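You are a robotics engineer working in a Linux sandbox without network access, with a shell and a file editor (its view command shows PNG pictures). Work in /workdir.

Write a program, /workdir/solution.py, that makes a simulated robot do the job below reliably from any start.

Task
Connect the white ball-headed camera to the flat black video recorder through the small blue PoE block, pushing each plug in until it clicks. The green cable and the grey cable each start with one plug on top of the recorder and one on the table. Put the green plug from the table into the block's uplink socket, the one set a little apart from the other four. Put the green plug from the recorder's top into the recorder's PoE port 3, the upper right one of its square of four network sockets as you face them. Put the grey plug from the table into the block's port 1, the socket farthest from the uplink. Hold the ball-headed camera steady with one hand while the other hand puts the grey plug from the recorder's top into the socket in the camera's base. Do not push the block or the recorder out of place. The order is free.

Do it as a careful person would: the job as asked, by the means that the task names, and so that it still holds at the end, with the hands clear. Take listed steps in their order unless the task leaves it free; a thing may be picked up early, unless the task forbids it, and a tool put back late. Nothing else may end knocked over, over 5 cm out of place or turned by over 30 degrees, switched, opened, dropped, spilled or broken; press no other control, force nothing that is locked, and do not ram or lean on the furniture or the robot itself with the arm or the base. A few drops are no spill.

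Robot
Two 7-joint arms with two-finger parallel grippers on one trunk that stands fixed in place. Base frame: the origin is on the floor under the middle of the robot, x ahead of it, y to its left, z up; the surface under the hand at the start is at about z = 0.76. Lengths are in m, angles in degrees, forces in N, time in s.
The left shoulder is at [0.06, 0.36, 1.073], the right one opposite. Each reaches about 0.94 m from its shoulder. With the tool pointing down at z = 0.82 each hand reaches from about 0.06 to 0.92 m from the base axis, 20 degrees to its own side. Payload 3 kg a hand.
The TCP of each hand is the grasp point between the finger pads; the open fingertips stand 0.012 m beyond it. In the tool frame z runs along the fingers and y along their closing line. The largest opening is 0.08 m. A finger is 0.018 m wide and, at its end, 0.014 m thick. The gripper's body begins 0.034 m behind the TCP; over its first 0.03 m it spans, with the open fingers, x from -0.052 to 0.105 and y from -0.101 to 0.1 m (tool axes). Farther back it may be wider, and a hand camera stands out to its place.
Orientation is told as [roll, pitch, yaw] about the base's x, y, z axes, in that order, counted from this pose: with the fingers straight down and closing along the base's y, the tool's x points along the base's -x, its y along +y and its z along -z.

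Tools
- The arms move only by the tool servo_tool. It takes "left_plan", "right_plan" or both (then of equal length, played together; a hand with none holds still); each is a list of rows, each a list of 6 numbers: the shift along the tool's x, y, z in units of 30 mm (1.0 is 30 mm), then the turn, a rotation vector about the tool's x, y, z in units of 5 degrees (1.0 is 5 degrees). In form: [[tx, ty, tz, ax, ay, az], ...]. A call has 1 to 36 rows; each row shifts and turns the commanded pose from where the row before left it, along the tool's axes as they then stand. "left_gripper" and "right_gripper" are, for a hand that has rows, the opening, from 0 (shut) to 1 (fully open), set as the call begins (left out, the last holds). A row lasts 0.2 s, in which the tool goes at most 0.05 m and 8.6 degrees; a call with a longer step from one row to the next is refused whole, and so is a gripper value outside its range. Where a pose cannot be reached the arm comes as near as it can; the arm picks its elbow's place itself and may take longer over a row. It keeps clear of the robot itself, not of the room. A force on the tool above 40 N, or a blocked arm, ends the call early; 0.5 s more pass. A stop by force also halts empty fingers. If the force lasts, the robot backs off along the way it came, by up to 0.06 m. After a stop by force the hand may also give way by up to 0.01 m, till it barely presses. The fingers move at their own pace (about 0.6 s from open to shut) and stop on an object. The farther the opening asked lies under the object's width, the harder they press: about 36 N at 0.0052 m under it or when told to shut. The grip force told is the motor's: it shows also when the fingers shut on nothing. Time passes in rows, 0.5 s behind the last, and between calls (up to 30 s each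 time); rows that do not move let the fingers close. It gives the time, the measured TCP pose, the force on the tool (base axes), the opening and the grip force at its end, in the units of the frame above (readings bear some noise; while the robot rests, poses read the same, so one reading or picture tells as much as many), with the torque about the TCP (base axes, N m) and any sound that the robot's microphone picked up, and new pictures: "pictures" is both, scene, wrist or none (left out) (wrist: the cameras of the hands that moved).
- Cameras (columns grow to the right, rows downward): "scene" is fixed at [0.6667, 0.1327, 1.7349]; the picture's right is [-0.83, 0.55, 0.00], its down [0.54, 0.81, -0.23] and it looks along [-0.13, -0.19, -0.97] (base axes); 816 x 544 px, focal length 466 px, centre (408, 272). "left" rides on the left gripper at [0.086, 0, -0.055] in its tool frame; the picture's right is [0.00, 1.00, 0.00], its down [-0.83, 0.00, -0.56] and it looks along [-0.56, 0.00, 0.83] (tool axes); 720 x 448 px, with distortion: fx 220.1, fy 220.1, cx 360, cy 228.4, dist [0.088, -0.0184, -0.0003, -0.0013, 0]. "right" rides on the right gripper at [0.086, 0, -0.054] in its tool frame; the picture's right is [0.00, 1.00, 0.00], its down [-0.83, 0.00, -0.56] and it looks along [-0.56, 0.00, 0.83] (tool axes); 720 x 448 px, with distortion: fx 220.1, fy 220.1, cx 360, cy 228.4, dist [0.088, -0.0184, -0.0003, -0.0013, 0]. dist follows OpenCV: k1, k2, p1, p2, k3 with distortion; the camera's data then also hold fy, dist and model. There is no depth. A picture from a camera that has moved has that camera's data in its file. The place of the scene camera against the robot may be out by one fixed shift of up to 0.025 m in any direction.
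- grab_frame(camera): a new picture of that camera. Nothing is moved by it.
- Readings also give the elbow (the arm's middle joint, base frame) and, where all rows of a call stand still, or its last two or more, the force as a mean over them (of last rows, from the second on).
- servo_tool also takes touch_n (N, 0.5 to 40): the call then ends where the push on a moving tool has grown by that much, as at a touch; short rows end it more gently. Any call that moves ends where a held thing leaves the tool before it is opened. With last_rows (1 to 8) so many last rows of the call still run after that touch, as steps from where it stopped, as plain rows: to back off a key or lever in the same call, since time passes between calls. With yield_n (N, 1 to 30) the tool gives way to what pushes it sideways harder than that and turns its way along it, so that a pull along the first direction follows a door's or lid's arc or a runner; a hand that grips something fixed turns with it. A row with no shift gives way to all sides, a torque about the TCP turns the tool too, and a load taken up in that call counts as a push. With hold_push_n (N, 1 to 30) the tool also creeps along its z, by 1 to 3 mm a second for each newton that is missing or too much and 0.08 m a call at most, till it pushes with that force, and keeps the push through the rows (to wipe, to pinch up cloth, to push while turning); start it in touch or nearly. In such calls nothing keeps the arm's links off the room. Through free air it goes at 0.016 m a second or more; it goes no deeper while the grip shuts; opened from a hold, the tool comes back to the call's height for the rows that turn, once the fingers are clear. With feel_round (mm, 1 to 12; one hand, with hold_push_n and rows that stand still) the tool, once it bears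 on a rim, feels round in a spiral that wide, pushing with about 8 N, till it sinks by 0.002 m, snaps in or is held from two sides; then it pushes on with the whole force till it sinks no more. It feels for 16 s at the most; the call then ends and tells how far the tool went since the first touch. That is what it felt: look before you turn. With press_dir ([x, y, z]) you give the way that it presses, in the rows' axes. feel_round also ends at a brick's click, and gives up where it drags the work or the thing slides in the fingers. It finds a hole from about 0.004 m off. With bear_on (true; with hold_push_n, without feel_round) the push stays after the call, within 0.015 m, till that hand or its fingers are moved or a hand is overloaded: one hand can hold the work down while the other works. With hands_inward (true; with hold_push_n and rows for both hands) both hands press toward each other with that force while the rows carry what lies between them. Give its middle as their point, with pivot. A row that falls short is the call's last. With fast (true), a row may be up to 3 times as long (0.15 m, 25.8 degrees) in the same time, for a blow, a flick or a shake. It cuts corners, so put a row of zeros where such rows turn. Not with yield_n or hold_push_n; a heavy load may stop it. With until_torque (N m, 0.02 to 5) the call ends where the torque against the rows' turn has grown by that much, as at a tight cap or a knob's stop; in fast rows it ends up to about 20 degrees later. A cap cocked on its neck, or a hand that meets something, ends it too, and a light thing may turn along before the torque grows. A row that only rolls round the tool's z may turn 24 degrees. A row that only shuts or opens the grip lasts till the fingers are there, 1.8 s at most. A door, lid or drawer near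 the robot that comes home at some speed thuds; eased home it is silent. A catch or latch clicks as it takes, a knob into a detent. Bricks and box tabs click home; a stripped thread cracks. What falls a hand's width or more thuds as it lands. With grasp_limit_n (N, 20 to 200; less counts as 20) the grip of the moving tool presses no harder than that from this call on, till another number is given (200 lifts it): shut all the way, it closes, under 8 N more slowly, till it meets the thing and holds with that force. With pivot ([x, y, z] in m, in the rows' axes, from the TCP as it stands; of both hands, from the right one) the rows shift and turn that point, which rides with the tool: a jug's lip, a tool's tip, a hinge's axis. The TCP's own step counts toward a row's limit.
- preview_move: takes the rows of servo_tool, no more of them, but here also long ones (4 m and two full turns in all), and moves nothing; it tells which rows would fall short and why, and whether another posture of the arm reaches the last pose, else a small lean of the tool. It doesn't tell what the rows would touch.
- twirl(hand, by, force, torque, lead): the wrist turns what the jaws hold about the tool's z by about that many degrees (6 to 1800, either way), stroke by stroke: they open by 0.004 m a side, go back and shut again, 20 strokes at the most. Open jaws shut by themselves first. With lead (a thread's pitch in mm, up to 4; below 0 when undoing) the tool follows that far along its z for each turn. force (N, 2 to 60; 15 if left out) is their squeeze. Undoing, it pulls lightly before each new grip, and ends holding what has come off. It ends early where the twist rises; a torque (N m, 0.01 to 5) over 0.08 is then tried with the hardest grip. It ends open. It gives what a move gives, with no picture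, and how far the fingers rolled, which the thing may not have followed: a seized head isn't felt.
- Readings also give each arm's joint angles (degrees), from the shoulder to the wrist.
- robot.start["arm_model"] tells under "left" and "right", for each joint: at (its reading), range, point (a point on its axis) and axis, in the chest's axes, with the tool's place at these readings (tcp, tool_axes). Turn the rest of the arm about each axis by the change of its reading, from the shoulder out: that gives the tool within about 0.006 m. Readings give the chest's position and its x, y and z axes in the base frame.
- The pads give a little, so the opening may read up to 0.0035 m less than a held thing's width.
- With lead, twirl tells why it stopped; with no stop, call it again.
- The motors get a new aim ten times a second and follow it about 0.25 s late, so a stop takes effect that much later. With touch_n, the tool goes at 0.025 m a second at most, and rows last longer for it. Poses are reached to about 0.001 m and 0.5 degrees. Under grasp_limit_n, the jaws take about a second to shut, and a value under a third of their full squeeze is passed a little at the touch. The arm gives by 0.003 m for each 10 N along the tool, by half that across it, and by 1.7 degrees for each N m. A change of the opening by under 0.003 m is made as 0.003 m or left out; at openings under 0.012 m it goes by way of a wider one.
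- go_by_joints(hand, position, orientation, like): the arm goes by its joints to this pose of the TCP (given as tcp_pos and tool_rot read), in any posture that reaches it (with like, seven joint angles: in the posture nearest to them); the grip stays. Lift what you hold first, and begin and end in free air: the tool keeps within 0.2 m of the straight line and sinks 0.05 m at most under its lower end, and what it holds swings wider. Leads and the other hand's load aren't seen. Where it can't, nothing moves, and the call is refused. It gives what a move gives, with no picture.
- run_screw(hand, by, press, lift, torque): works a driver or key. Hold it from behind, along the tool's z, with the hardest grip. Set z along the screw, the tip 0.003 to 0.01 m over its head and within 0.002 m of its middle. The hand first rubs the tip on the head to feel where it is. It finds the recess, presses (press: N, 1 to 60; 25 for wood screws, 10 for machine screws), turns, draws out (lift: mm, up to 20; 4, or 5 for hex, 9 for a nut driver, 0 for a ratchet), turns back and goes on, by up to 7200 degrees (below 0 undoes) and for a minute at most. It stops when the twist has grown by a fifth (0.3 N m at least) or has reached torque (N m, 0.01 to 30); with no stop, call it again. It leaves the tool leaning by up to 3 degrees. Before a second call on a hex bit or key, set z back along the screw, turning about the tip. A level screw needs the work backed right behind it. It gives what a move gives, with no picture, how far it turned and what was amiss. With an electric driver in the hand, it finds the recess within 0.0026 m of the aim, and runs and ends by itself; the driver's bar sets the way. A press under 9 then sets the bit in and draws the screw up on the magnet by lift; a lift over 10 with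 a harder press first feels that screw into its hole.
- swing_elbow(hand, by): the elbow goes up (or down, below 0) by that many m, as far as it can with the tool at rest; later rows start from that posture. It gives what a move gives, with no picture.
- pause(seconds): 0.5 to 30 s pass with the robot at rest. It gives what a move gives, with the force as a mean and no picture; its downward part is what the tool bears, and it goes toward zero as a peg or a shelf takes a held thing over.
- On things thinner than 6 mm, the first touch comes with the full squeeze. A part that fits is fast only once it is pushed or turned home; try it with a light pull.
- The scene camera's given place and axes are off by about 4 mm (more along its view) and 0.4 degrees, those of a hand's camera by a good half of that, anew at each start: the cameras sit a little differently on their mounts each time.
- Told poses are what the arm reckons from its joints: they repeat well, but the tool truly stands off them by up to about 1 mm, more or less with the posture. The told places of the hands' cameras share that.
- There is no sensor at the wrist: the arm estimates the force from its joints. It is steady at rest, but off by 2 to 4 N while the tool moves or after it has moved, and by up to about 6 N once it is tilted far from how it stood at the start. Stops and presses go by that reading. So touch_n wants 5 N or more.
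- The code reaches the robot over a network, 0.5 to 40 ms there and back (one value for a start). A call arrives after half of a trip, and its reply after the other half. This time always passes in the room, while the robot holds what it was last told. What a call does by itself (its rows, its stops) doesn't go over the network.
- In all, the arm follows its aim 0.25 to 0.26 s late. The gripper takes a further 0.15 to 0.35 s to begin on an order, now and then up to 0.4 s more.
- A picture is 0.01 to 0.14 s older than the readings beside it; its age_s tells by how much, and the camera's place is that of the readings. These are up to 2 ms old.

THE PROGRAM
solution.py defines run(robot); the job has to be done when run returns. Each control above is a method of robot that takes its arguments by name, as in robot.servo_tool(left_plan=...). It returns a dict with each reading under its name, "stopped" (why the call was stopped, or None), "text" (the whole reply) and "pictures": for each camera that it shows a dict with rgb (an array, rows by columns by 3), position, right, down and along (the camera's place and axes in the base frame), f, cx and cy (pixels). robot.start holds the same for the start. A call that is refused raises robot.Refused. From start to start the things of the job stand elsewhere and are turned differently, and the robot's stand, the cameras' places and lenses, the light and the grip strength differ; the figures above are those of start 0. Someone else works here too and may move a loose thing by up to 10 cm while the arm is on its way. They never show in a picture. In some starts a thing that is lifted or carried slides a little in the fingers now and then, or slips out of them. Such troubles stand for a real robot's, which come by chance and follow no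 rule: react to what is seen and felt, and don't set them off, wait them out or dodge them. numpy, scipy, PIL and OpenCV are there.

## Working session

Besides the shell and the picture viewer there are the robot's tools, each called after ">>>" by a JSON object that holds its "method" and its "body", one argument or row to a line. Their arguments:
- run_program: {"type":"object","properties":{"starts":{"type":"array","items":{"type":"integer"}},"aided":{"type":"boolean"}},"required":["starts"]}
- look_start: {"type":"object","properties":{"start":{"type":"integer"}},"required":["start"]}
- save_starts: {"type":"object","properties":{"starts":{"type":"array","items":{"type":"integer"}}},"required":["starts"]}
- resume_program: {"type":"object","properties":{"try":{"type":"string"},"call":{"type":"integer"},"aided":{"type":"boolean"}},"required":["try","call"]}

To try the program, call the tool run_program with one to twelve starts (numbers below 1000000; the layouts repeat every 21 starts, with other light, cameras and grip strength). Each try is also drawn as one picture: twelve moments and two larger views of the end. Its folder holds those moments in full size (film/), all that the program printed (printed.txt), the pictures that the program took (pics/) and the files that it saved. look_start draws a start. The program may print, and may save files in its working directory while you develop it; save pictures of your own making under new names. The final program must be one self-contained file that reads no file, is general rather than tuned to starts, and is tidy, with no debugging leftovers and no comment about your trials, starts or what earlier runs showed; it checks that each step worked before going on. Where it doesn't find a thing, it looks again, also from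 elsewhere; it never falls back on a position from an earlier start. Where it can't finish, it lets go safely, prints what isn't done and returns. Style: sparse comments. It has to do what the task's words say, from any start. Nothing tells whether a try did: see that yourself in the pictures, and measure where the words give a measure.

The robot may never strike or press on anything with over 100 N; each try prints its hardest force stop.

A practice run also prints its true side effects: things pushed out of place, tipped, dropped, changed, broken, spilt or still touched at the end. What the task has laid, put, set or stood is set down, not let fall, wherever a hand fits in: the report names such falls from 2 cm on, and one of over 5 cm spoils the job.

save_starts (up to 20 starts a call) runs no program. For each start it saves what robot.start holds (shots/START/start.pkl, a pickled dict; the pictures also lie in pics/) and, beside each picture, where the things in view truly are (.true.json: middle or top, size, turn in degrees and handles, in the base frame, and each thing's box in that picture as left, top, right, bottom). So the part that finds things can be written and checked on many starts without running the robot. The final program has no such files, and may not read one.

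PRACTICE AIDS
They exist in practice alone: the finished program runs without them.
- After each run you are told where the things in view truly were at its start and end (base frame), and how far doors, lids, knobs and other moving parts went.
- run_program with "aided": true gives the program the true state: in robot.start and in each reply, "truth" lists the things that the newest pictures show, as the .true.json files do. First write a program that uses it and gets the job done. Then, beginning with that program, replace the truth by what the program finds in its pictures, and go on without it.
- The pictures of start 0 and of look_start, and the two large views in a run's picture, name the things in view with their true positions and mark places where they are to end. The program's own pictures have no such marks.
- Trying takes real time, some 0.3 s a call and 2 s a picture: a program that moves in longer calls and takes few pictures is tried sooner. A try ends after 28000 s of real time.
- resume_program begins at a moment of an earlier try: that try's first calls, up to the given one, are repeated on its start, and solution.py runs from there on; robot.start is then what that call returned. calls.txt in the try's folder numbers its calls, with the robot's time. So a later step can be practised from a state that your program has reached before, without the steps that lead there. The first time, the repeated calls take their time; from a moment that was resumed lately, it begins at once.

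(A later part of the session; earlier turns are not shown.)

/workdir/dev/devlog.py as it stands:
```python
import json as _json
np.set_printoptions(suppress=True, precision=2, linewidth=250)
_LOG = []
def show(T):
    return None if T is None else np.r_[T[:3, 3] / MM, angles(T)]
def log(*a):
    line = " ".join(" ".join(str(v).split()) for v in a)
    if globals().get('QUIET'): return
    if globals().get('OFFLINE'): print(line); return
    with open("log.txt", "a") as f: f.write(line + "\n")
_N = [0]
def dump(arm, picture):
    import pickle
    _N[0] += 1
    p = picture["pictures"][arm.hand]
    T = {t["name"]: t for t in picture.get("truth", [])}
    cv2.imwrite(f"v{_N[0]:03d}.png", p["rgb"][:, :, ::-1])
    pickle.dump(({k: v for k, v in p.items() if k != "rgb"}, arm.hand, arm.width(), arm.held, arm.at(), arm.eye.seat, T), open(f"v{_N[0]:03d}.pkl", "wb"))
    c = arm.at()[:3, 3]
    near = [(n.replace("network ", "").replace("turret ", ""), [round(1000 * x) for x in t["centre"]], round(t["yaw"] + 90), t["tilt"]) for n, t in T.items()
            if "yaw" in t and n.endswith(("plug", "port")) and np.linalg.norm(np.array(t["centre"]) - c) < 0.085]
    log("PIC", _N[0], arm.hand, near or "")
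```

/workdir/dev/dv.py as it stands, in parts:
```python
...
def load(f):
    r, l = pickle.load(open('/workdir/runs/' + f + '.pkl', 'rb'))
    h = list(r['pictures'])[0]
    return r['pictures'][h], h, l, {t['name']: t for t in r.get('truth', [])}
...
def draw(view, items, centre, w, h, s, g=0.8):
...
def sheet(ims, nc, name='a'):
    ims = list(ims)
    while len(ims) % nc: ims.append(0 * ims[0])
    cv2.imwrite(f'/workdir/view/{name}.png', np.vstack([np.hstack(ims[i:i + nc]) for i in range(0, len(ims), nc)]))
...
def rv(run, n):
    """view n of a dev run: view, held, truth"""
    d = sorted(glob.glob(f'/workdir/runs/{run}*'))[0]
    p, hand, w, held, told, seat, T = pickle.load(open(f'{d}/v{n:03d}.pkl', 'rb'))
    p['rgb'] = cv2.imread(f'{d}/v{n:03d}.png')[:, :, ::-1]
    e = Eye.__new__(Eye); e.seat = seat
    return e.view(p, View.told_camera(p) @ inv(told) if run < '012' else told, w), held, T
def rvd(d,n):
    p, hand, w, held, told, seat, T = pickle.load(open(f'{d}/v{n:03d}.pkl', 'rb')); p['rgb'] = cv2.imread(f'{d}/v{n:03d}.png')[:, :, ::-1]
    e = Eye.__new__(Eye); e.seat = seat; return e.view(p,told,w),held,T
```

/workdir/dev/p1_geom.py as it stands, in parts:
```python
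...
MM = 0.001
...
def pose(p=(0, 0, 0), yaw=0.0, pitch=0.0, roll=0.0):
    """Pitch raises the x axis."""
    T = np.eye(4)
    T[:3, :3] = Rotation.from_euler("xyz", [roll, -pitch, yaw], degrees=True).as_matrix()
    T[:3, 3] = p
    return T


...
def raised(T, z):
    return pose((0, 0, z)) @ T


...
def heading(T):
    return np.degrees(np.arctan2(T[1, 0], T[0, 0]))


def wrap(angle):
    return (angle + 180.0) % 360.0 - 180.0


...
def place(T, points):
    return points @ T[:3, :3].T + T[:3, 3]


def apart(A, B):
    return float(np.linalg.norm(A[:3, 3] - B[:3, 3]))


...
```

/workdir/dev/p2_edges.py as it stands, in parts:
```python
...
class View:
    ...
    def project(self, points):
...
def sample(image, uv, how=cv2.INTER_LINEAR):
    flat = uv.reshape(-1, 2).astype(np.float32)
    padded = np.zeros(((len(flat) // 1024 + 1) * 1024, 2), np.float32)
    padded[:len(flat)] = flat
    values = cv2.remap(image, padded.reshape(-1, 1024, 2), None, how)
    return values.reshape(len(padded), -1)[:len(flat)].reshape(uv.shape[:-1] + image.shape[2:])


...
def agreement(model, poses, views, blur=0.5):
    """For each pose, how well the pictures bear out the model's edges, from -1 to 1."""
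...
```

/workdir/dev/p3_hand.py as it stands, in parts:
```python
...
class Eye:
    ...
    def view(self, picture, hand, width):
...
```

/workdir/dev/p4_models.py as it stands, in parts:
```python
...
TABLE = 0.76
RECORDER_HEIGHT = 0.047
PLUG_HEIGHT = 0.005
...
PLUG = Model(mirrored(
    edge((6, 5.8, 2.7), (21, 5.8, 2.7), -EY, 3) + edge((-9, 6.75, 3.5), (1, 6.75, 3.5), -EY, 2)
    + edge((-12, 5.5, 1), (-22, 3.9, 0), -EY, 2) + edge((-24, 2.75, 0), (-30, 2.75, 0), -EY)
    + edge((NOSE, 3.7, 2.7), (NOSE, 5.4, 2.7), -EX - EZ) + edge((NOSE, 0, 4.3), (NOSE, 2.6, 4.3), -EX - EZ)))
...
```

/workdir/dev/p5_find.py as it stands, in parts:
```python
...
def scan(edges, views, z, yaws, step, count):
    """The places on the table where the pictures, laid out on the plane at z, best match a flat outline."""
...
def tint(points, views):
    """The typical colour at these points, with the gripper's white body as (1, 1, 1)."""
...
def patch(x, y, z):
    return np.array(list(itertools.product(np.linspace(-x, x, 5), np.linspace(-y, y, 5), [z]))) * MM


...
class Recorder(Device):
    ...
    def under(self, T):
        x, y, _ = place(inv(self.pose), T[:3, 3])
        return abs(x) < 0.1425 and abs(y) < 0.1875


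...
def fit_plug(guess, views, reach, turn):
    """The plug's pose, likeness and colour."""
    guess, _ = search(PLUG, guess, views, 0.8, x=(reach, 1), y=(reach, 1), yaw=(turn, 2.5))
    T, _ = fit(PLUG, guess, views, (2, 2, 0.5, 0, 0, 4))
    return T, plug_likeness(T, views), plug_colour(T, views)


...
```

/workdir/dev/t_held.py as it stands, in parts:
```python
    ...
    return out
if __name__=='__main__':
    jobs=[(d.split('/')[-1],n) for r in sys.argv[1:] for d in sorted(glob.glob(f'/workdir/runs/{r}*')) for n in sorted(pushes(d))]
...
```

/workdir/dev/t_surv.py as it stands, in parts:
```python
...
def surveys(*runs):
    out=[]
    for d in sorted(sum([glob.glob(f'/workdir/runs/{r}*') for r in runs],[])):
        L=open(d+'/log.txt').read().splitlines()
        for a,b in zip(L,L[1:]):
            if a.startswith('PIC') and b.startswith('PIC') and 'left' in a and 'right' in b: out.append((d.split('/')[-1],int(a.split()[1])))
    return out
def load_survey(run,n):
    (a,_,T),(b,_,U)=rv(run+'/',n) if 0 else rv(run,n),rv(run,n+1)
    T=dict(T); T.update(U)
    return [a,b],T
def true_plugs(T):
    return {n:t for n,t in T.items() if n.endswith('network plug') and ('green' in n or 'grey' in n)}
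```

>>> {"method": "run_program", "body": {
  "starts": [1,8,9,12,10,15],
  "aided": true
}}

```text
start 1: the program ran to its end; ended at 405 s after 187 calls; force stops 0; side effects: grey plug a was not pressed home; picture: runs/020_start1/film.png
truly, at the start (base frame, m): second green network plug middle [0.72, 0.13, 0.765], turned -90.0 degrees; poe block uplink port middle [0.843, 0.159, 0.774], turned -90.0 degrees; first green network plug middle [0.691, -0.356, 0.813], turned -55.0 degrees; third poe port middle [0.625, -0.294, 0.791], turned -55.0 degrees; second grey network plug middle [0.69, 0.24, 0.765], turned -90.0 degrees; first poe block port middle [0.843, 0.249, 0.774], turned -90.0 degrees; turret camera middle [0.604, -0.022, 0.776], turned 85.0 degrees; first grey network plug middle [0.67, -0.23, 0.812], turned -91.0 degrees; recorder poe adapter lead middle [0.541, 0.317, 0.765]; camera adapter lead middle [0.588, 0.32, 0.771]; grey network cable middle [0.593, -0.192, 0.78]; first grey network plug latch middle [0.683, -0.23, 0.817], turned to -0.0 degrees (shut 0.0, open 8.0); recorder poe power plug middle [0.5, 0.36, 0.765], turned 180.0 degrees; first green network plug latch middle [0.702, -0.348, 0.819], turned to -0.0 degrees (shut 0.0, open 8.0); turret camera head middle [0.597, -0.021, 0.817], turned to -0.0 degrees (shut 0.0, open 60.0); second grey network plug latch middle [0.704, 0.24, 0.77], turned to -0.0 degrees (shut 0.0, open 8.0)
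truly, at the end (base frame, m): second green network plug middle [0.828, 0.158, 0.773], turned -90.0 degrees; poe block uplink port middle [0.845, 0.158, 0.774], turned -90.0 degrees; first green network plug middle [0.61, -0.304, 0.79], turned -55.0 degrees; third poe port middle [0.625, -0.294, 0.791], turned -55.0 degrees; second grey network plug middle [0.828, 0.248, 0.773], turned -90.0 degrees; first poe block port middle [0.845, 0.248, 0.774], turned -90.0 degrees; turret camera middle [0.604, -0.022, 0.776], turned 85.0 degrees; first grey network plug middle [0.721, -0.075, 0.767], turned -15.0 degrees; first left outlet switch middle [0.536, 0.49, 0.801], turned to 12.0 degrees (shut -12.0, open 12.0); recorder poe adapter middle [0.58, 0.474, 0.809], turned -90.0 degrees; recorder poe power plug middle [0.5, 0.36, 0.765], turned 180.0 degrees; recorder poe adapter lead middle [0.541, 0.317, 0.765]; camera adapter lead middle [0.588, 0.32, 0.771]; second left outlet switch middle [0.676, 0.49, 0.801], turned to 12.0 degrees (shut -12.0, open 12.0); camera power plug middle [0.67, 0.34, 0.765], turned 180.0 degrees; camera adapter middle [0.72, 0.478, 0.805], turned -90.0 degrees
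truly, parts that move: first grey network plug latch turns from 0 (shut) to 8 (open) degrees: -0 at the start, -0 to -0 on the way, -0 at the end; first green network plug latch turns from 0 (shut) to 8 (open) degrees: -0 at the start, -0 to -0 on the way, -0 at the end; turret camera head turns from 0 (shut) to 60 (open) degrees: -0 at the start, -0 to -0 on the way, -0 at the end; second grey network plug latch turns from 0 (shut) to 8 (open) degrees: -0 at the start, -0 to 0.1 on the way, -0 at the end; second green network plug latch turns from 0 (shut) to 8 (open) degrees: -0 at the start, -0 to -0 on the way, -0 at the end; first blue network plug latch turns from 0 (shut) to 8 (open) degrees: -0 at the start, -0 to -0 on the way, -0 at the end; second blue network plug latch turns from 0 (shut) to 8 (open) degrees: -0 at the start, -0 to -0 on the way, -0 at the end; second left outlet switch turns from -12 (shut) to 12 (open) degrees: 12 at the start, 12 to 12 on the way, 12 at the end
Trouble with the green plug from the recorder in its port 3: the plug slipped out of the fingers.
Trouble with the grey plug from the recorder in the camera: the plug slipped out of the fingers.
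Trouble with the grey plug from the recorder in the camera: the right hand was stopped on its way.
Trouble with the grey plug from the recorder in the camera: the right hand was stopped on its way.
Trouble with the grey plug from the recorder in the camera: the right hand was stopped on its way.
Trouble with the grey plug from the recorder in the camera: the right hand was stopped on its way.
Trouble with the grey plug from the recorder in the camera: the right hand was stopped on its way.
NOT done: the grey plug from the recorder in the camera

start 8: the program ran to its end; ended at 474 s after 211 calls; force stops 0; side effects: none; picture: runs/020_start8/film.png
truly, at the start (base frame, m): second green network plug middle [0.72, 0.13, 0.765], turned -90.0 degrees; poe block uplink port middle [0.843, 0.159, 0.774], turned -90.0 degrees; first green network plug middle [0.692, -0.356, 0.813], turned -55.0 degrees; third poe port middle [0.625, -0.294, 0.791], turned -55.0 degrees; second grey network plug middle [0.69, 0.24, 0.765], turned -90.0 degrees; first poe block port middle [0.843, 0.249, 0.774], turned -90.0 degrees; turret camera middle [0.625, -0.01, 0.776], turned -163.0 degrees; first grey network plug middle [0.67, -0.23, 0.812], turned -90.0 degrees; turret camera network port middle [0.612, 0.033, 0.771], turned -163.0 degrees; first grey network plug latch middle [0.683, -0.23, 0.816], turned to -0.0 degrees (shut 0.0, open 8.0); first green network plug latch middle [0.702, -0.348, 0.819], turned to -0.0 degrees (shut 0.0, open 8.0); grey network cable middle [0.556, -0.192, 0.769]; camera adapter lead middle [0.582, 0.327, 0.771]; second grey network plug latch middle [0.704, 0.24, 0.77], turned to -0.0 degrees (shut 0.0, open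 8.0); camera power plug middle [0.67, 0.34, 0.765], turned 180.0 degrees; green network cable middle [0.762, -0.181, 0.789]
truly, at the end (base frame, m): second green network plug middle [0.826, 0.158, 0.773], turned -90.0 degrees; poe block uplink port middle [0.844, 0.158, 0.774], turned -90.0 degrees; first green network plug middle [0.61, -0.304, 0.79], turned -55.0 degrees; third poe port middle [0.625, -0.294, 0.791], turned -55.0 degrees; second grey network plug middle [0.826, 0.248, 0.773], turned -90.0 degrees; first poe block port middle [0.844, 0.248, 0.774], turned -90.0 degrees; turret camera middle [0.625, -0.01, 0.776], turned -163.0 degrees; first grey network plug middle [0.704, -0.246, 0.817], turned -118.0 degrees; turret camera network port middle [0.612, 0.033, 0.771], turned -163.0 degrees; first left outlet switch middle [0.536, 0.49, 0.801], turned to 12.0 degrees (shut -12.0, open 12.0); recorder poe adapter middle [0.58, 0.474, 0.809], turned -90.0 degrees; recorder poe power plug middle [0.5, 0.36, 0.765], turned 180.0 degrees; recorder poe adapter lead middle [0.541, 0.317, 0.765]; camera adapter lead middle [0.582, 0.327, 0.771]; second left outlet switch middle [0.676, 0.49, 0.801], turned to 12.0 degrees (shut -12.0, open 12.0); camera power plug middle [0.67, 0.34, 0.765], turned 180.0 degrees
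truly, parts that move: first grey network plug latch turns from 0 (shut) to 8 (open) degrees: -0 at the start, -0 to -0 on the way, -0 at the end; first green network plug latch turns from 0 (shut) to 8 (open) degrees: -0 at the start, -0 to -0 on the way, -0 at the end; second grey network plug latch turns from 0 (shut) to 8 (open) degrees: -0 at the start, -0 to -0 on the way, -0 at the end; second green network plug latch turns from 0 (shut) to 8 (open) degrees: -0 at the start, -0 to -0 on the way, -0 at the end; turret camera head turns from 0 (shut) to 60 (open) degrees: -0 at the start, -0 to -0 on the way, -0 at the end; first blue network plug latch turns from 0 (shut) to 8 (open) degrees: -0 at the start, -0 to -0 on the way, -0 at the end; second blue network plug latch turns from 0 (shut) to 8 (open) degrees: -0 at the start, -0 to -0 on the way, -0 at the end; first left outlet switch turns from -12 (shut) to 12 (open) degrees: 12 at the start, 12 to 12 on the way, 12 at the end
Trouble with the green plug from the recorder in its port 3: the plug slipped out of the fingers.
Trouble with the grey plug from the recorder in the camera: the plug slipped out of the fingers.
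Trouble with the green plug from the recorder in its port 3: the plug sits badly in the fingers.
Trouble with the grey plug from the recorder in the camera: the plug sits badly in the fingers.
Trouble with the grey plug from the recorder in the camera: the plug is not where it seemed to be.
Trouble with the grey plug from the recorder in the camera: the plug is not where it seemed to be.
Trouble with the grey plug from the recorder in the camera: the plug is not where it seemed to be.
Trouble with the grey plug from the recorder in the camera: the plug or its socket was not found.
NOT done: the grey plug from the recorder in the camera

start 9: the program ran to its end; ended at 362 s after 183 calls; force stops 0; side effects: none; picture: runs/020_start9/film.png
truly, at the start (base frame, m): second green network plug middle [0.77, 0.18, 0.765], turned -90.0 degrees; poe block uplink port middle [0.893, 0.209, 0.774], turned -90.0 degrees; first green network plug middle [0.742, -0.306, 0.813], turned -55.0 degrees; second grey network plug middle [0.74, 0.29, 0.765], turned -90.0 degrees; first poe block port middle [0.893, 0.299, 0.774], turned -90.0 degrees; turret camera middle [0.66, 0.02, 0.776], turned -90.0 degrees; first grey network plug middle [0.72, -0.18, 0.812], turned -90.0 degrees; turret camera network port middle [0.616, 0.02, 0.771], turned -90.0 degrees; recorder poe adapter lead middle [0.591, 0.367, 0.765]; camera adapter lead middle [0.64, 0.373, 0.771]; turret camera head middle [0.667, 0.02, 0.817], turned to -0.0 degrees (shut 0.0, open 60.0); recorder poe power plug middle [0.55, 0.41, 0.765], turned 180.0 degrees; first grey network plug latch middle [0.733, -0.18, 0.816], turned to -0.0 degrees (shut 0.0, open 8.0); camera power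 plug middle [0.72, 0.39, 0.765], turned 180.0 degrees; grey network cable middle [0.67, 0.0, 0.768]; recorder poe adapter middle [0.63, 0.524, 0.809], turned -90.0 degrees
truly, at the end (base frame, m): second green network plug middle [0.878, 0.209, 0.773], turned -89.0 degrees; first green network plug middle [0.661, -0.254, 0.79], turned -55.0 degrees; third poe port middle [0.675, -0.244, 0.791], turned -55.0 degrees; second grey network plug middle [0.877, 0.299, 0.773], turned -89.0 degrees; first poe block port middle [0.895, 0.299, 0.774], turned -89.0 degrees; turret camera middle [0.66, 0.02, 0.776], turned -90.0 degrees; first grey network plug middle [0.598, 0.021, 0.77], turned -90.0 degrees; turret camera network port middle [0.616, 0.02, 0.771], turned -90.0 degrees; recorder poe power plug middle [0.55, 0.41, 0.765], turned 180.0 degrees; first left outlet switch middle [0.586, 0.54, 0.801], turned to 12.0 degrees (shut -12.0, open 12.0); recorder poe adapter middle [0.63, 0.524, 0.809], turned -90.0 degrees; recorder poe adapter lead middle [0.591, 0.367, 0.765]; camera adapter lead middle [0.64, 0.373, 0.771]; camera power plug middle [0.72, 0.39, 0.765], turned 180.0 degrees; second left outlet switch middle [0.726, 0.54, 0.801], turned to 12.0 degrees (shut -12.0, open 12.0); camera adapter middle [0.77, 0.528, 0.805], turned -90.0 degrees
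truly, parts that move: turret camera head turns from 0 (shut) to 60 (open) degrees: -0 at the start, -0 to 0.1 on the way, 0.1 at the end; first grey network plug latch turns from 0 (shut) to 8 (open) degrees: -0 at the start, -0 to 2.3 on the way, -0 at the end; first green network plug latch turns from 0 (shut) to 8 (open) degrees: -0 at the start, -0 to -0 on the way, -0 at the end; second grey network plug latch turns from 0 (shut) to 8 (open) degrees: -0 at the start, -0 to -0 on the way, -0 at the end; second green network plug latch turns from 0 (shut) to 8 (open) degrees: -0 at the start, -0 to 2.6 on the way, -0 at the end; first blue network plug latch turns from 0 (shut) to 8 (open) degrees: -0 at the start, -0 to -0 on the way, -0 at the end; second blue network plug latch turns from 0 (shut) to 8 (open) degrees: -0 at the start, -0 to -0 on the way, -0 at the end; second left outlet switch turns from -12 (shut) to 12 (open) degrees: 12 at the start, 12 to 12 on the way, 12 at the end
Trouble with the green plug from the recorder in its port 3: the plug slipped out of the fingers.
Trouble with the grey plug from the recorder in the camera: the plug slipped out of the fingers.
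Trouble with the grey plug from the recorder in the camera: the plug sits badly in the fingers.

start 12: the program ran to its end; ended at 524 s after 248 calls; force stops 0; side effects: grey plug a was not pressed home; picture: runs/020_start12/film.png
truly, at the start (base frame, m): second green network plug middle [0.82, 0.18, 0.765], turned -90.0 degrees; poe block uplink port middle [0.943, 0.209, 0.774], turned -90.0 degrees; first green network plug middle [0.792, -0.306, 0.813], turned -55.0 degrees; third poe port middle [0.725, -0.244, 0.791], turned -55.0 degrees; second grey network plug middle [0.79, 0.29, 0.765], turned -90.0 degrees; first poe block port middle [0.943, 0.299, 0.774], turned -90.0 degrees; turret camera middle [0.71, 0.02, 0.776], turned -90.0 degrees; first grey network plug middle [0.77, -0.18, 0.812], turned -90.0 degrees; turret camera network port middle [0.666, 0.02, 0.771], turned -90.0 degrees; recorder poe adapter lead middle [0.641, 0.367, 0.765]; recorder poe power plug middle [0.6, 0.41, 0.765], turned 180.0 degrees; camera adapter lead middle [0.69, 0.373, 0.771]; turret camera head middle [0.717, 0.02, 0.817], turned to -0.0 degrees (shut 0.0, open 60.0); second grey network plug latch middle [0.804, 0.29, 0.77], turned to -0.0 degrees (shut 0.0, open 8.0); recorder poe adapter middle [0.68, 0.524, 0.809], turned -90.0 degrees; first left outlet switch middle [0.636, 0.54, 0.801], turned to 12.0 degrees (shut -12.0, open 12.0)
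truly, at the end (base frame, m): second green network plug middle [0.929, 0.208, 0.773], turned -89.0 degrees; poe block uplink port middle [0.947, 0.209, 0.774], turned -89.0 degrees; first green network plug middle [0.71, -0.254, 0.79], turned -55.0 degrees; third poe port middle [0.725, -0.244, 0.791], turned -55.0 degrees; second grey network plug middle [0.928, 0.298, 0.773], turned -89.0 degrees; first poe block port middle [0.946, 0.299, 0.774], turned -89.0 degrees; turret camera middle [0.71, 0.02, 0.776], turned -90.0 degrees; first grey network plug middle [0.76, -0.107, 0.767], turned -60.0 degrees; turret camera network port middle [0.666, 0.02, 0.771], turned -90.0 degrees; recorder poe power plug middle [0.6, 0.41, 0.765], turned 180.0 degrees; first left outlet switch middle [0.636, 0.54, 0.801], turned to 12.0 degrees (shut -12.0, open 12.0); recorder poe adapter lead middle [0.641, 0.367, 0.765]; recorder poe adapter middle [0.68, 0.524, 0.809], turned -90.0 degrees; camera adapter lead middle [0.69, 0.373, 0.771]; camera power plug middle [0.77, 0.39, 0.765], turned 180.0 degrees; second left outlet switch middle [0.776, 0.54, 0.801], turned to 12.0 degrees (shut -12.0, open 12.0)
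truly, parts that move: turret camera head turns from 0 (shut) to 60 (open) degrees: -0 at the start, -0 to -0 on the way, -0 at the end; second grey network plug latch turns from 0 (shut) to 8 (open) degrees: -0 at the start, -0 to -0 on the way, -0 at the end; first left outlet switch turns from -12 (shut) to 12 (open) degrees: 12 at the start, 12 to 12 on the way, 12 at the end; second green network plug latch turns from 0 (shut) to 8 (open) degrees: -0 at the start, -0 to 1 on the way, -0 at the end; first grey network plug latch turns from 0 (shut) to 8 (open) degrees: -0 at the start, -0 to -0 on the way, -0 at the end; first green network plug latch turns from 0 (shut) to 8 (open) degrees: -0 at the start, -0 to 6 on the way, -0 at the end; first blue network plug latch turns from 0 (shut) to 8 (open) degrees: -0 at the start, -0 to -0 on the way, -0 at the end; second blue network plug latch turns from 0 (shut) to 8 (open) degrees: -0 at the start, -0 to -0 on the way, -0 at the end
Trouble with the grey plug from the table in the block's port 1: the plug is not where it seemed to be.
Trouble with the green plug from the recorder in its port 3: the plug slipped out of the fingers.
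Trouble with the grey plug from the recorder in the camera: the plug slipped out of the fingers.
Trouble with the grey plug from the table in the block's port 1: the plug slipped out of the fingers.
Trouble with the green plug from the recorder in its port 3: the plug sits badly in the fingers.
Trouble with the grey plug from the recorder in the camera: the right hand was stopped on its way.
Trouble with the grey plug from the recorder in the camera: the right hand was stopped on its way.
Trouble with the grey plug from the recorder in the camera: the right hand was stopped on its way.
Trouble with the grey plug from the recorder in the camera: the right hand was stopped on its way.
Trouble with the grey plug from the recorder in the camera: the right hand was stopped on its way.
NOT done: the grey plug from the recorder in the camera

start 10: the program ran to its end; ended at 428 s after 214 calls; force stops 0; side effects: grey plug a was not pressed home; picture: runs/020_start10/film.png
truly, at the start (base frame, m): second green network plug middle [0.72, 0.23, 0.765], turned -90.0 degrees; poe block uplink port middle [0.843, 0.259, 0.774], turned -90.0 degrees; first green network plug middle [0.692, -0.256, 0.813], turned -55.0 degrees; second grey network plug middle [0.69, 0.34, 0.765], turned -90.0 degrees; first poe block port middle [0.843, 0.349, 0.774], turned -90.0 degrees; turret camera middle [0.635, 0.084, 0.776], turned -81.0 degrees; first grey network plug middle [0.67, -0.13, 0.812], turned -90.0 degrees; turret camera network port middle [0.591, 0.077, 0.771], turned -81.0 degrees; first grey network plug latch middle [0.684, -0.13, 0.816], turned to -0.0 degrees (shut 0.0, open 8.0); first green network plug latch middle [0.702, -0.248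, 0.819], turned to -0.0 degrees (shut 0.0, open 8.0); green network cable middle [0.762, -0.08, 0.789]; video recorder middle [0.804, -0.226, 0.783], turned -55.0 degrees; grey network cable middle [0.559, -0.095, 0.769]; alarm input terminal block middle [0.743, -0.393, 0.791], turned -55.0 degrees; recorder poe adapter lead middle [0.541, 0.417, 0.765]; turret camera head middle [0.642, 0.085, 0.817], turned to -0.0 degrees (shut 0.0, open 60.0)
truly, at the end (base frame, m): second green network plug middle [0.826, 0.259, 0.773], turned -90.0 degrees; poe block uplink port middle [0.844, 0.259, 0.774], turned -90.0 degrees; first green network plug middle [0.611, -0.204, 0.79], turned -55.0 degrees; third poe port middle [0.625, -0.194, 0.791], turned -55.0 degrees; second grey network plug middle [0.827, 0.349, 0.773], turned -90.0 degrees; first poe block port middle [0.845, 0.349, 0.774], turned -90.0 degrees; turret camera middle [0.635, 0.084, 0.776], turned -81.0 degrees; first grey network plug middle [0.649, -0.047, 0.767], turned -77.0 degrees; turret camera network port middle [0.591, 0.077, 0.771], turned -81.0 degrees; recorder poe power plug middle [0.5, 0.46, 0.765], turned 180.0 degrees; recorder poe adapter lead middle [0.541, 0.417, 0.765]; camera adapter lead middle [0.585, 0.427, 0.771]; recorder poe adapter middle [0.58, 0.574, 0.809], turned -90.0 degrees; first left outlet switch middle [0.536, 0.59, 0.801], turned to 12.0 degrees (shut -12.0, open 12.0); camera power plug middle [0.67, 0.44, 0.766], turned 180.0 degrees; second left outlet switch middle [0.676, 0.59, 0.801], turned to 12.0 degrees (shut -12.0, open 12.0)
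truly, parts that move: first grey network plug latch turns from 0 (shut) to 8 (open) degrees: -0 at the start, -0 to -0 on the way, -0 at the end; first green network plug latch turns from 0 (shut) to 8 (open) degrees: -0 at the start, -0 to -0 on the way, -0 at the end; turret camera head turns from 0 (shut) to 60 (open) degrees: -0 at the start, -0 to -0 on the way, -0 at the end; second green network plug latch turns from 0 (shut) to 8 (open) degrees: -0 at the start, -0 to -0 on the way, -0 at the end; second grey network plug latch turns from 0 (shut) to 8 (open) degrees: -0 at the start, -0 to -0 on the way, -0 at the end; first blue network plug latch turns from 0 (shut) to 8 (open) degrees: -0 at the start, -0 to -0 on the way, -0 at the end; second blue network plug latch turns from 0 (shut) to 8 (open) degrees: -0 at the start, -0 to -0 on the way, -0 at the end; first left outlet switch turns from -12 (shut) to 12 (open) degrees: 12 at the start, 12 to 12 on the way, 12 at the end
Trouble with the green plug from the recorder in its port 3: the plug slipped out of the fingers.
Trouble with the grey plug from the recorder in the camera: the plug slipped out of the fingers.
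Trouble with the grey plug from the recorder in the camera: the right hand was stopped on its way.
Trouble with the grey plug from the recorder in the camera: the right hand was stopped on its way.
Trouble with the grey plug from the recorder in the camera: the right hand was stopped on its way.
Trouble with the grey plug from the recorder in the camera: the right hand was stopped on its way.
Trouble with the grey plug from the recorder in the camera: the right hand was stopped on its way.
NOT done: the grey plug from the recorder in the camera

start 15: the program ran to its end; ended at 517 s after 232 calls; force stops 0; side effects: grey plug a was not pressed home; picture: runs/020_start15/film.png
truly, at the start (base frame, m): second green network plug middle [0.77, 0.28, 0.765], turned -90.0 degrees; poe block uplink port middle [0.893, 0.309, 0.774], turned -90.0 degrees; first green network plug middle [0.742, -0.206, 0.813], turned -55.0 degrees; third poe port middle [0.675, -0.144, 0.791], turned -55.0 degrees; second grey network plug middle [0.74, 0.39, 0.765], turned -90.0 degrees; first poe block port middle [0.893, 0.399, 0.774], turned -90.0 degrees; turret camera middle [0.66, 0.12, 0.776], turned -90.0 degrees; first grey network plug middle [0.72, -0.08, 0.812], turned -90.0 degrees; turret camera network port middle [0.616, 0.12, 0.771], turned -90.0 degrees; turret camera head middle [0.667, 0.12, 0.817], turned to -0.0 degrees (shut 0.0, open 60.0); recorder poe adapter lead middle [0.591, 0.467, 0.765]; grey network cable middle [0.67, 0.1, 0.768]; recorder poe power plug middle [0.55, 0.51, 0.765], turned 180.0 degrees; first green network plug latch middle [0.752, -0.198, 0.818], turned to -0.0 degrees (shut 0.0, open 8.0); camera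 adapter lead middle [0.64, 0.473, 0.771]; green network cable middle [0.809, -0.028, 0.79]
truly, at the end (base frame, m): second green network plug middle [0.876, 0.309, 0.773], turned -91.0 degrees; poe block uplink port middle [0.894, 0.309, 0.774], turned -91.0 degrees; first green network plug middle [0.661, -0.154, 0.79], turned -55.0 degrees; third poe port middle [0.675, -0.144, 0.791], turned -55.0 degrees; second grey network plug middle [0.877, 0.399, 0.773], turned -91.0 degrees; first poe block port middle [0.895, 0.399, 0.774], turned -91.0 degrees; turret camera middle [0.661, 0.12, 0.776], turned -90.0 degrees; first grey network plug middle [0.692, 0.038, 0.768], turned -67.0 degrees; turret camera network port middle [0.616, 0.12, 0.771], turned -90.0 degrees; recorder poe power plug middle [0.55, 0.51, 0.765], turned 180.0 degrees; recorder poe adapter lead middle [0.591, 0.467, 0.765]; camera adapter lead middle [0.64, 0.473, 0.771]; first left outlet switch middle [0.586, 0.64, 0.801], turned to 12.0 degrees (shut -12.0, open 12.0); recorder poe adapter middle [0.63, 0.624, 0.809], turned -90.0 degrees; camera lead splitter middle [0.405, -0.66, 0.765], turned -90.0 degrees; camera power lead middle [0.398, -0.681, 0.766]
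truly, parts that move: turret camera head turns from 0 (shut) to 60 (open) degrees: -0 at the start, -5.1 to -0 on the way, -4.1 at the end; first green network plug latch turns from 0 (shut) to 8 (open) degrees: -0 at the start, -0 to -0 on the way, -0 at the end; second grey network plug latch turns from 0 (shut) to 8 (open) degrees: -0 at the start, -0 to -0 on the way, -0 at the end; second blue network plug latch turns from 0 (shut) to 8 (open) degrees: -0 at the start, -0 to -0 on the way, -0 at the end; first grey network plug latch turns from 0 (shut) to 8 (open) degrees: -0 at the start, -0 to -0 on the way, -0 at the end; second green network plug latch turns from 0 (shut) to 8 (open) degrees: -0 at the start, -0 to -0 on the way, -0 at the end; first blue network plug latch turns from 0 (shut) to 8 (open) degrees: -0 at the start, -0 to -0 on the way, -0 at the end; first left outlet switch turns from -12 (shut) to 12 (open) degrees: 12 at the start, 12 to 12 on the way, 12 at the end
Trouble with the green plug from the recorder in its port 3: the plug slipped out of the fingers.
Trouble with the grey plug from the recorder in the camera: the plug slipped out of the fingers.
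Trouble with the green plug from the recorder in its port 3: the plug sits badly in the fingers.
Trouble with the grey plug from the recorder in the camera: the plug or its socket was not found.
Trouble with the green plug from the recorder in its port 3: the plug sits badly in the fingers.
Trouble with the grey plug from the recorder in the camera: the right hand was stopped on its way.
Trouble with the grey plug from the recorder in the camera: the plug is not where it seemed to be.
Trouble with the grey plug from the recorder in the camera: the right hand was stopped on its way.
Trouble with the grey plug from the recorder in the camera: the plug or its socket was not found.
NOT done: the grey plug from the recorder in the camera
```

```bash
cd /workdir; f(){ n=$(grep -n "TROUBLE $2" runs/020_start$1/log.txt | sed -n ${4:-1}p | cut -d: -f1); echo "== $1"; awk -v n=$n -v k=$3 'NR>=n-k && NR<=n' runs/020_start$1/log.txt | cut -c1-170; }; f 1 "the right hand" 5;  f 12 "the right hand" 5; f 10 "the right hand" 5; f 15 "the right hand" 5; f 15 "the plug is not wh" 2; f 8 "the plug is not wh" 2; f 12 "the plug is not wh" 9; f 12 "the plug slipped" 3 3
```

```text
== 1
PIC 38 right [('first grey plug', [721, -75, 767], 75, 84)]
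pick [721.25 -75.32 765.3 75.91 -0. 0. ] 0.97 grey [0.89]
go right 254.6 [719.32 -83. 793.08 75.91 19. 0. ] err [-0.12 -0.3 -0.28] 0.3 F [-1.4 -1. 0.5] 0.0281 0.1    
grasp 19
go right 256.0 [719.32 -83. 776.08 75.91 19. 0. ] err [ 0.08 -0.4 14.22] 0.9 F [ 0. -0.8 0.8] 0.0281 0.1 stopped in row 5 (right hand): the force on the tool changed by a
TROUBLE the right hand was stopped on its way
== 12
PIC 33 right [('first grey plug', [760, -107, 767], 30, 86)]
pick [ 759.95 -105.79 766.39 30.43 -0. -0. ] 0.94 grey [0.89]
go right 263.9 [ 752.03 -110.44 794.75 30.43 29. -0. ] err [ 0.47 -0.56 2.85] 0.2 F [1.4 2.5 5.1] 0.0277 0.0    
grasp 29
go right 265.3 [ 752.03 -110.44 777.75 30.43 29. -0. ] err [ 0.77 -0.46 19.65] 0.5 F [0.1 1.2 0.1] 0.0275 0.0 stopped in row 4 (right hand): the force on the tool changed
TROUBLE the right hand was stopped on its way
== 10
PIC 48 right [('first grey plug', [649, -47, 767], 13, 88)]
pick [648.98 -47.02 765.65 13.88 -0. -0. ] 0.95 grey [0.86]
go right 279.7 [640.06 -49.23 794.01 13.88 29. -0. ] err [-0.16 0.13 0.29] 0.2 F [1.1 0. 1.5] 0.0276 0.1    
grasp 29
go right 281.7 [640.06 -49.23 777.01 13.88 29. -0. ] err [ 0.14 -0.67 5.99] 1.1 F [ 1.3 -0.4 0.3] 0.0276 0.0 stopped in row 7 (right hand): the force on the tool changed 
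TROUBLE the right hand was stopped on its way
== 15
go left 335.4 [ 450. 420. 1000. 0. -0. 0.] err [ 0.4 -0.6 0.2] 0.4 F [-0.1 -3.2 0.9] 0.0796 0.0    
go right 339.7 [735.25 63.54 877.79 32.66 -0. -0. ] err [-0.85 -0.14 -0.39] 0.4 F [-0.9 0.3 -0.8] 0.0476 0.2    
PIC 49 right 
pick [691.86 38.55 765.43 21.38 -0. -0. ] 0.88 grey [0.82]
go right 342.8 [684.36 35.61 793.29 21.38 20. -0. ] err [ 0.24 3.29 13.01] 3.2 F [-5.5 3.1 16.9] 0.0276 0.1   SHORT 
TROUBLE the right hand was stopped on its way
== 15
PIC 59 right [('first green plug', [661, -154, 790], 35, 90), ('third poe port', [675, -144, 791], 35, 90)]
pick [ 663.4 -153.39 765.46 27.16 0. 0. ] 0.69 green [0.63]
TROUBLE the plug is not where it seemed to be
== 8
PIC 47 left [('first grey plug', [704, -246, 817], -28, 72)]
pick [ 713.91 -250.37 811.96 -21.21 -0. 0. ] 0.77 grey [0.47]
TROUBLE the plug is not where it seemed to be
== 12
find camera [718.92 19.57 762.24 -0.61 -0. -0. ] 0.87
plug grey [596.76 528.63 765. -82.22 -0. 0. ] 0.77
plug grey [ 768.94 -179.81 812.25 -0.82 -0. -0. ] 0.96
plug green [ 792. -305.83 812.04 33.8 0. -0. ] 0.88
connect the grey plug from the table in the block's port 1 left 23
go right 66.0 [ 450. -420. 1000. 0. -0. 0.] err [ 0.1 -0.2 0.3] 0.2 F [ 0.1 0.6 -0.5] 0.08 0.1    
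go left 71.5 [603.53 479.09 825. -82.22 -0. 0. ] err [ 0.17 -0.69 0. ] 0.3 F [-0.1 -0.6 0.1] 0.0481 0.1    
PIC 13 left 
pick [598.74 541.67 764.91 -87.6 -0. 0. ] 0.74 grey [0.51]
TROUBLE the plug is not where it seemed to be
== 12
held [-0. 0.03 -0.93 0.01 -0.54 0. ] nose [-0. 0.04 -1.14] 0.7 0.82
grip 21 -4.5 4.5 -2.4
go left 187.3 [873.15 296.06 827.24 0.68 25.54 0.2 ] err [-50.65 -2.96 0.26] 0.4 F [-0.5 0.8 0.9] 0.0 27.3 stopped in row 7 (left hand): the held thing left the tool; the
TROUBLE the plug slipped out of the fingers
```

```bash
cd /workdir; grep -n "^plug\|^connect\|^PIC .* $" runs/020_start12/log.txt | head -22 | cut -c1-120; cat > dev/t_a.py <<'EOF'
exec(open('/workdir/dev/dv.py').read())
d='/workdir/runs/020_start12'
views=[rvd(d,n)[0] for n in (11,12)]
T=pose((0.79,0.29,0.765))
print(fit_plug(T,views,3,7.5)[1:])
G=scan(PLUG.edges / MM, views, 0.768, np.arange(0, 360, 10), 0.0016, 60)
print([(i,show(g)[[0,1,3]]) for i,g in enumerate(G) if apart(g,T)<0.06])
v=views[0]
sheet([draw(v,[(PLUG,T,(0,0,255))],v.project(T[:3,3]),200,130,3),draw(v,[],v.project(np.array([.597,.529,.765])),200,130,3)],2)
EOF
python3 dev/t_a.py
```

```text
3:PIC 1 left 
4:PIC 2 right 
8:plug green [820.05 180.42 767.31 0.67 -0. 0. ] 0.92
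9:plug grey [791.63 289.48 765.49 1.87 0. -0. ] 0.9
10:plug grey [596.67 532.41 764.99 84.22 0. -0. ] 0.81
11:plug grey [ 820.9 -609.73 764.88 2.92 -0. -0. ] 0.66
12:plug grey [ 769.71 -179.45 812.11 -0.57 -0. -0. ] 0.96
13:plug green [ 791.89 -305.55 812.27 33.56 0. -0. ] 0.87
14:connect the green plug from the table in the block's uplink left 26
57:PIC 11 left 
58:PIC 12 right 
62:plug grey [596.76 528.63 765. -82.22 -0. 0. ] 0.77
63:plug grey [ 768.94 -179.81 812.25 -0.82 -0. -0. ] 0.96
64:plug green [ 792. -305.83 812.04 33.8 0. -0. ] 0.88
65:connect the grey plug from the table in the block's port 1 left 23
68:PIC 13 left 
77:PIC 14 left 
78:PIC 15 right 
82:plug grey [596.67 532.03 764.99 83.3 -0. 0. ] 0.8
83:plug grey [ 821.88 -610.5 764.92 2.86 -0. -0. ] 0.66
84:plug green [840.34 74.83 765.62 -20.48 -0. -0. ] 0.71
85:plug grey [ 768.93 -179.89 812.67 -1.14 -0. -0. ] 0.95
(np.float64(0.8720944755423448), 'grey')
[(2, array([789.6, 288.8,   0. ])), (10, array([730.4, 287.2, 180. ]))]
```

View /workdir/view/a.png

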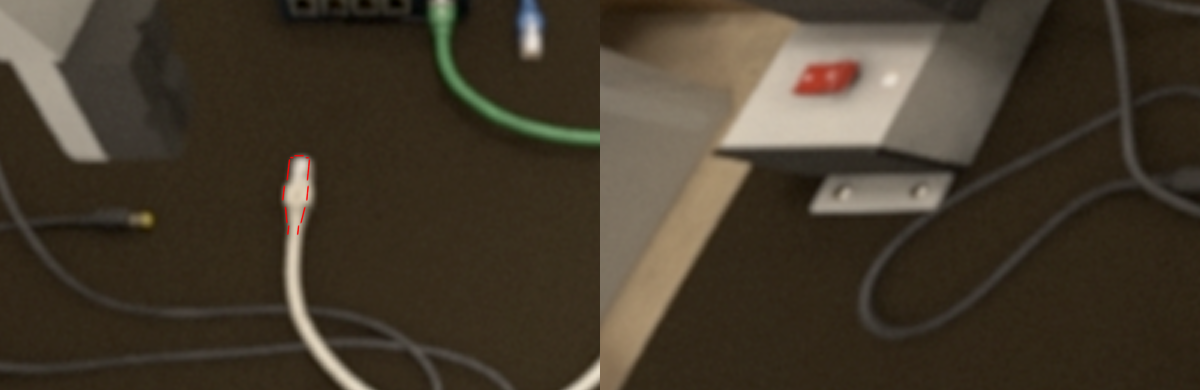

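```bash
cd /workdir; cat > dev/t_a.py <<'EOF'
exec(open('/workdir/dev/dv.py').read())
d='/workdir/runs/020_start12'
for ns in ((1,2),(11,12),(14,15)):
    views=[rvd(d,n)[0] for n in ns]
    T=pose((0.79,0.29,0.765))
    G=scan(PLUG.edges / MM, views, 0.768, np.arange(0, 360, 10), 0.0016, 24)
    for i,g in enumerate(G):
        if apart(g,T)<0.03:
            P,l,c=fit_plug(raised(g,-0.003),views,3,7.5)
            boot = np.array([(x, y, 4) for x in (-9, -6, -3) for y in (-4, 4)] + [(-14, 0, 3), (-18, 0, 3)]) * MM
            print(ns,i,show(g),show(P),l,c,tint(place(P,boot),views),[tint(place(P,boot),[v]) for v in views])
EOF
python3 dev/t_a.py; sed -n 55,62p runs/020_start12/log.txt | cut -c1-150
```

```text
(1, 2) 3 [789.6 288.8 768.    0.   -0.    0. ] [791.63 289.48 765.49   1.87   0.    -0.  ] 0.9038862275546721 grey [1.27 1.26 1.22] [array([1.42, 1.43, 1.41], dtype=float32), array([0.73, 0.72, 0.67], dtype=float32)]
(11, 12) 2 [789.6 288.8 768.    0.   -0.    0. ] [790.68 291.8  765.57  -9.43  -0.     0.  ] 0.5420895182473116 grey [1.03 1.02 0.96] [array([0.76, 0.73, 0.69], dtype=float32), array([1.09, 1.09, 1.03], dtype=float32)]
(14, 15) 1 [789.6 288.8 768.    0.   -0.    0. ] [788.87 292.31 765.66  -9.09   0.     0.  ] 0.4677429165651499 grey [1.   0.98 0.92] [array([0.54, 0.51, 0.45], dtype=float32), array([1.1 , 1.09, 1.03], dtype=float32)]
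go left 53.7 [ 620. 210. 1000. 0. -8. 0.] err [-0.2 -0.5 0.4] 0.1 F [-1.2 0.1 -0.1] 0.08 0.2    
go right 57.1 [ 620. -210. 1000. 0. -8. 0.] err [0. 0.7 0.1] 0.1 F [-0.1 0.2 0.7] 0.08 0.1    
PIC 11 left 
PIC 12 right 
find PoE block [968.51 250.36 762.81 0.89 -0. 0. ] 0.74
find recorder [ 908.86 -271.43 758.73 35.02 0. -0. ] 0.58
find camera [718.92 19.57 762.24 -0.61 -0. -0. ] 0.87
plug grey [596.76 528.63 765. -82.22 -0. 0. ] 0.77
```

```bash
cd /workdir; cat dev/t_surv.py | head -50
```

```text
exec(open('/workdir/dev/dv.py').read())
QUIET=True
import multiprocessing as mp, os
cv2.setNumThreads(1)
def surveys(*runs):
    out=[]
    for d in sorted(sum([glob.glob(f'/workdir/runs/{r}*') for r in runs],[])):
        L=open(d+'/log.txt').read().splitlines()
        for a,b in zip(L,L[1:]):
            if a.startswith('PIC') and b.startswith('PIC') and 'left' in a and 'right' in b: out.append((d.split('/')[-1],int(a.split()[1])))
    return out
def load_survey(run,n):
    (a,_,T),(b,_,U)=rv(run+'/',n) if 0 else rv(run,n),rv(run,n+1)
    T=dict(T); T.update(U)
    return [a,b],T
def true_plugs(T):
    return {n:t for n,t in T.items() if n.endswith('network plug') and ('green' in n or 'grey' in n)}
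```

```bash
cd /workdir; python3 - <<'EOF'
s=open('/workdir/dev/t_surv.py').read()
s=s.replace("(a,_,T),(b,_,U)=rv(run+'/',n) if 0 else rv(run,n),rv(run,n+1)","(a,_,T),(b,_,U)=rvd('/workdir/runs/'+run,n),rvd('/workdir/runs/'+run,n+1)")
open('/workdir/dev/t_surv.py','w').write(s)
EOF
cat > dev/t_c.py <<'EOF'
exec(open('/workdir/dev/t_surv.py').read())
def cord(T,view):
    # weakest cross-section of the cord behind the tail, relative to the boot
    x,y=np.meshgrid(np.arange(-42,-23,3.),np.arange(-14,14.1))
    g=np.sqrt(sample(view.rgb,view.project(place(T,np.dstack([x,y,0*x])*MM)))[...,1]+10)
    b=np.sqrt(np.median(sample(view.rgb,view.project(place(T,patch(4,4,4)-[.005,0,0])))[:,1])+10)
    low=np.percentile(g,20)
    return (g.max(0).min()-low)/max(b-low,1e-3)
def one(a):
    views,TT=load_survey(*a); tp=true_plugs(TT); out=[]
    r=TT.get('video recorder')
    if r is None: return [],[]
    rec=Recorder(); rec.pose=pose((*r['centre'][:2],TABLE),r['yaw']+90)
    for z in (TABLE + PLUG_HEIGHT, TABLE + RECORDER_HEIGHT + PLUG_HEIGHT):
        for k,g in enumerate(scan(PLUG.edges / MM, views, z + 0.003, np.arange(0, 360, 10), 0.0016, 24)):
            if rec.under(g)==(z>0.8):
                g=raised(g,-0.003)
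                v=min(views,key=lambda v:apart(v.camera,g)+1-sample(v.free,v.project(g[None,:3,3]))[0])
                T,l,c=fit_plug(g,[v],4,10)
                T2,l2,c2=fit_plug(g,views,3,7.5)
                if c and l>0.55 or c2 and l2>0.55:
                    m=[n for n,t in tp.items() if np.linalg.norm(t['centre']-T[:3,3])<0.012 and abs(wrap(t['yaw']+90-heading(T)))<30]
                    out.append((a,m[0] if m else None,c,show(T)[[0,1,2,3]],[l,l2,agreement(PLUG,T[None],[v],0.6)[0],cord(T,v)]))
    loose=[(a,n,t['centre'],t['tilt']) for n,t in tp.items() if (abs(t['centre'][2]-.765)<.0045 or abs(t['centre'][2]-.812)<.006) and not any(o[1]==n and o[2]==n.split()[1] for o in out)]
    return out,loose
if __name__=='__main__':
    S=surveys('017','018','019','020'); S=S[::2]; print(len(S))
    with mp.Pool(2) as p: R=p.map(one,S)
    pickle.dump(R,open('/tmp/surv.pkl','wb'))
EOF
time python3 dev/t_c.py; cat > dev/t_a.py <<'EOF'
import pickle,numpy as np
np.set_printoptions(suppress=True, precision=2, linewidth=200)
R=pickle.load(open('/tmp/surv.pkl','rb')); O=sum([r[0] for r in R],[]); M=sum([r[1] for r in R],[])
for true in (True,False):
    for c in ('green','grey'):
        F=np.array([o[4] for o in O if bool(o[1])==true and o[2]==c and (not true or o[3][2]<768 or o[3][2]>800)])
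        if len(F): print(true,c,len(F),'\n',np.percentile(F,[0,3,10,50] if true else [100,97,90,50],axis=0))
print(len(M)); 
for m in M[:25]: print(m)
EOF
python3 dev/t_a.py
```

```text
127
True green 68 
 [[0.   0.   0.67 0.85]
 [0.65 0.   0.74 0.9 ]
 [0.72 0.7  0.78 0.92]
 [0.83 0.83 0.81 1.05]]
True grey 63 
 [[0.75 0.46 0.77 0.93]
 [0.75 0.52 0.81 0.95]
 [0.8  0.76 0.82 0.98]
 [0.93 0.92 0.85 1.01]]
False green 17 
 [[0.79 0.78 0.81 6.24]
 [0.79 0.78 0.81 5.68]
 [0.78 0.78 0.8  2.93]
 [0.75 0.58 0.75 1.21]]
False grey 307 
 [[  0.77   0.77   0.81 228.81]
 [  0.73   0.73   0.74   2.75]
 [  0.72   0.72   0.71   1.5 ]
 [  0.64   0.63   0.6    1.02]]
0
real	1m30.494s
user	2m44.047s
sys	0m6.862s
```

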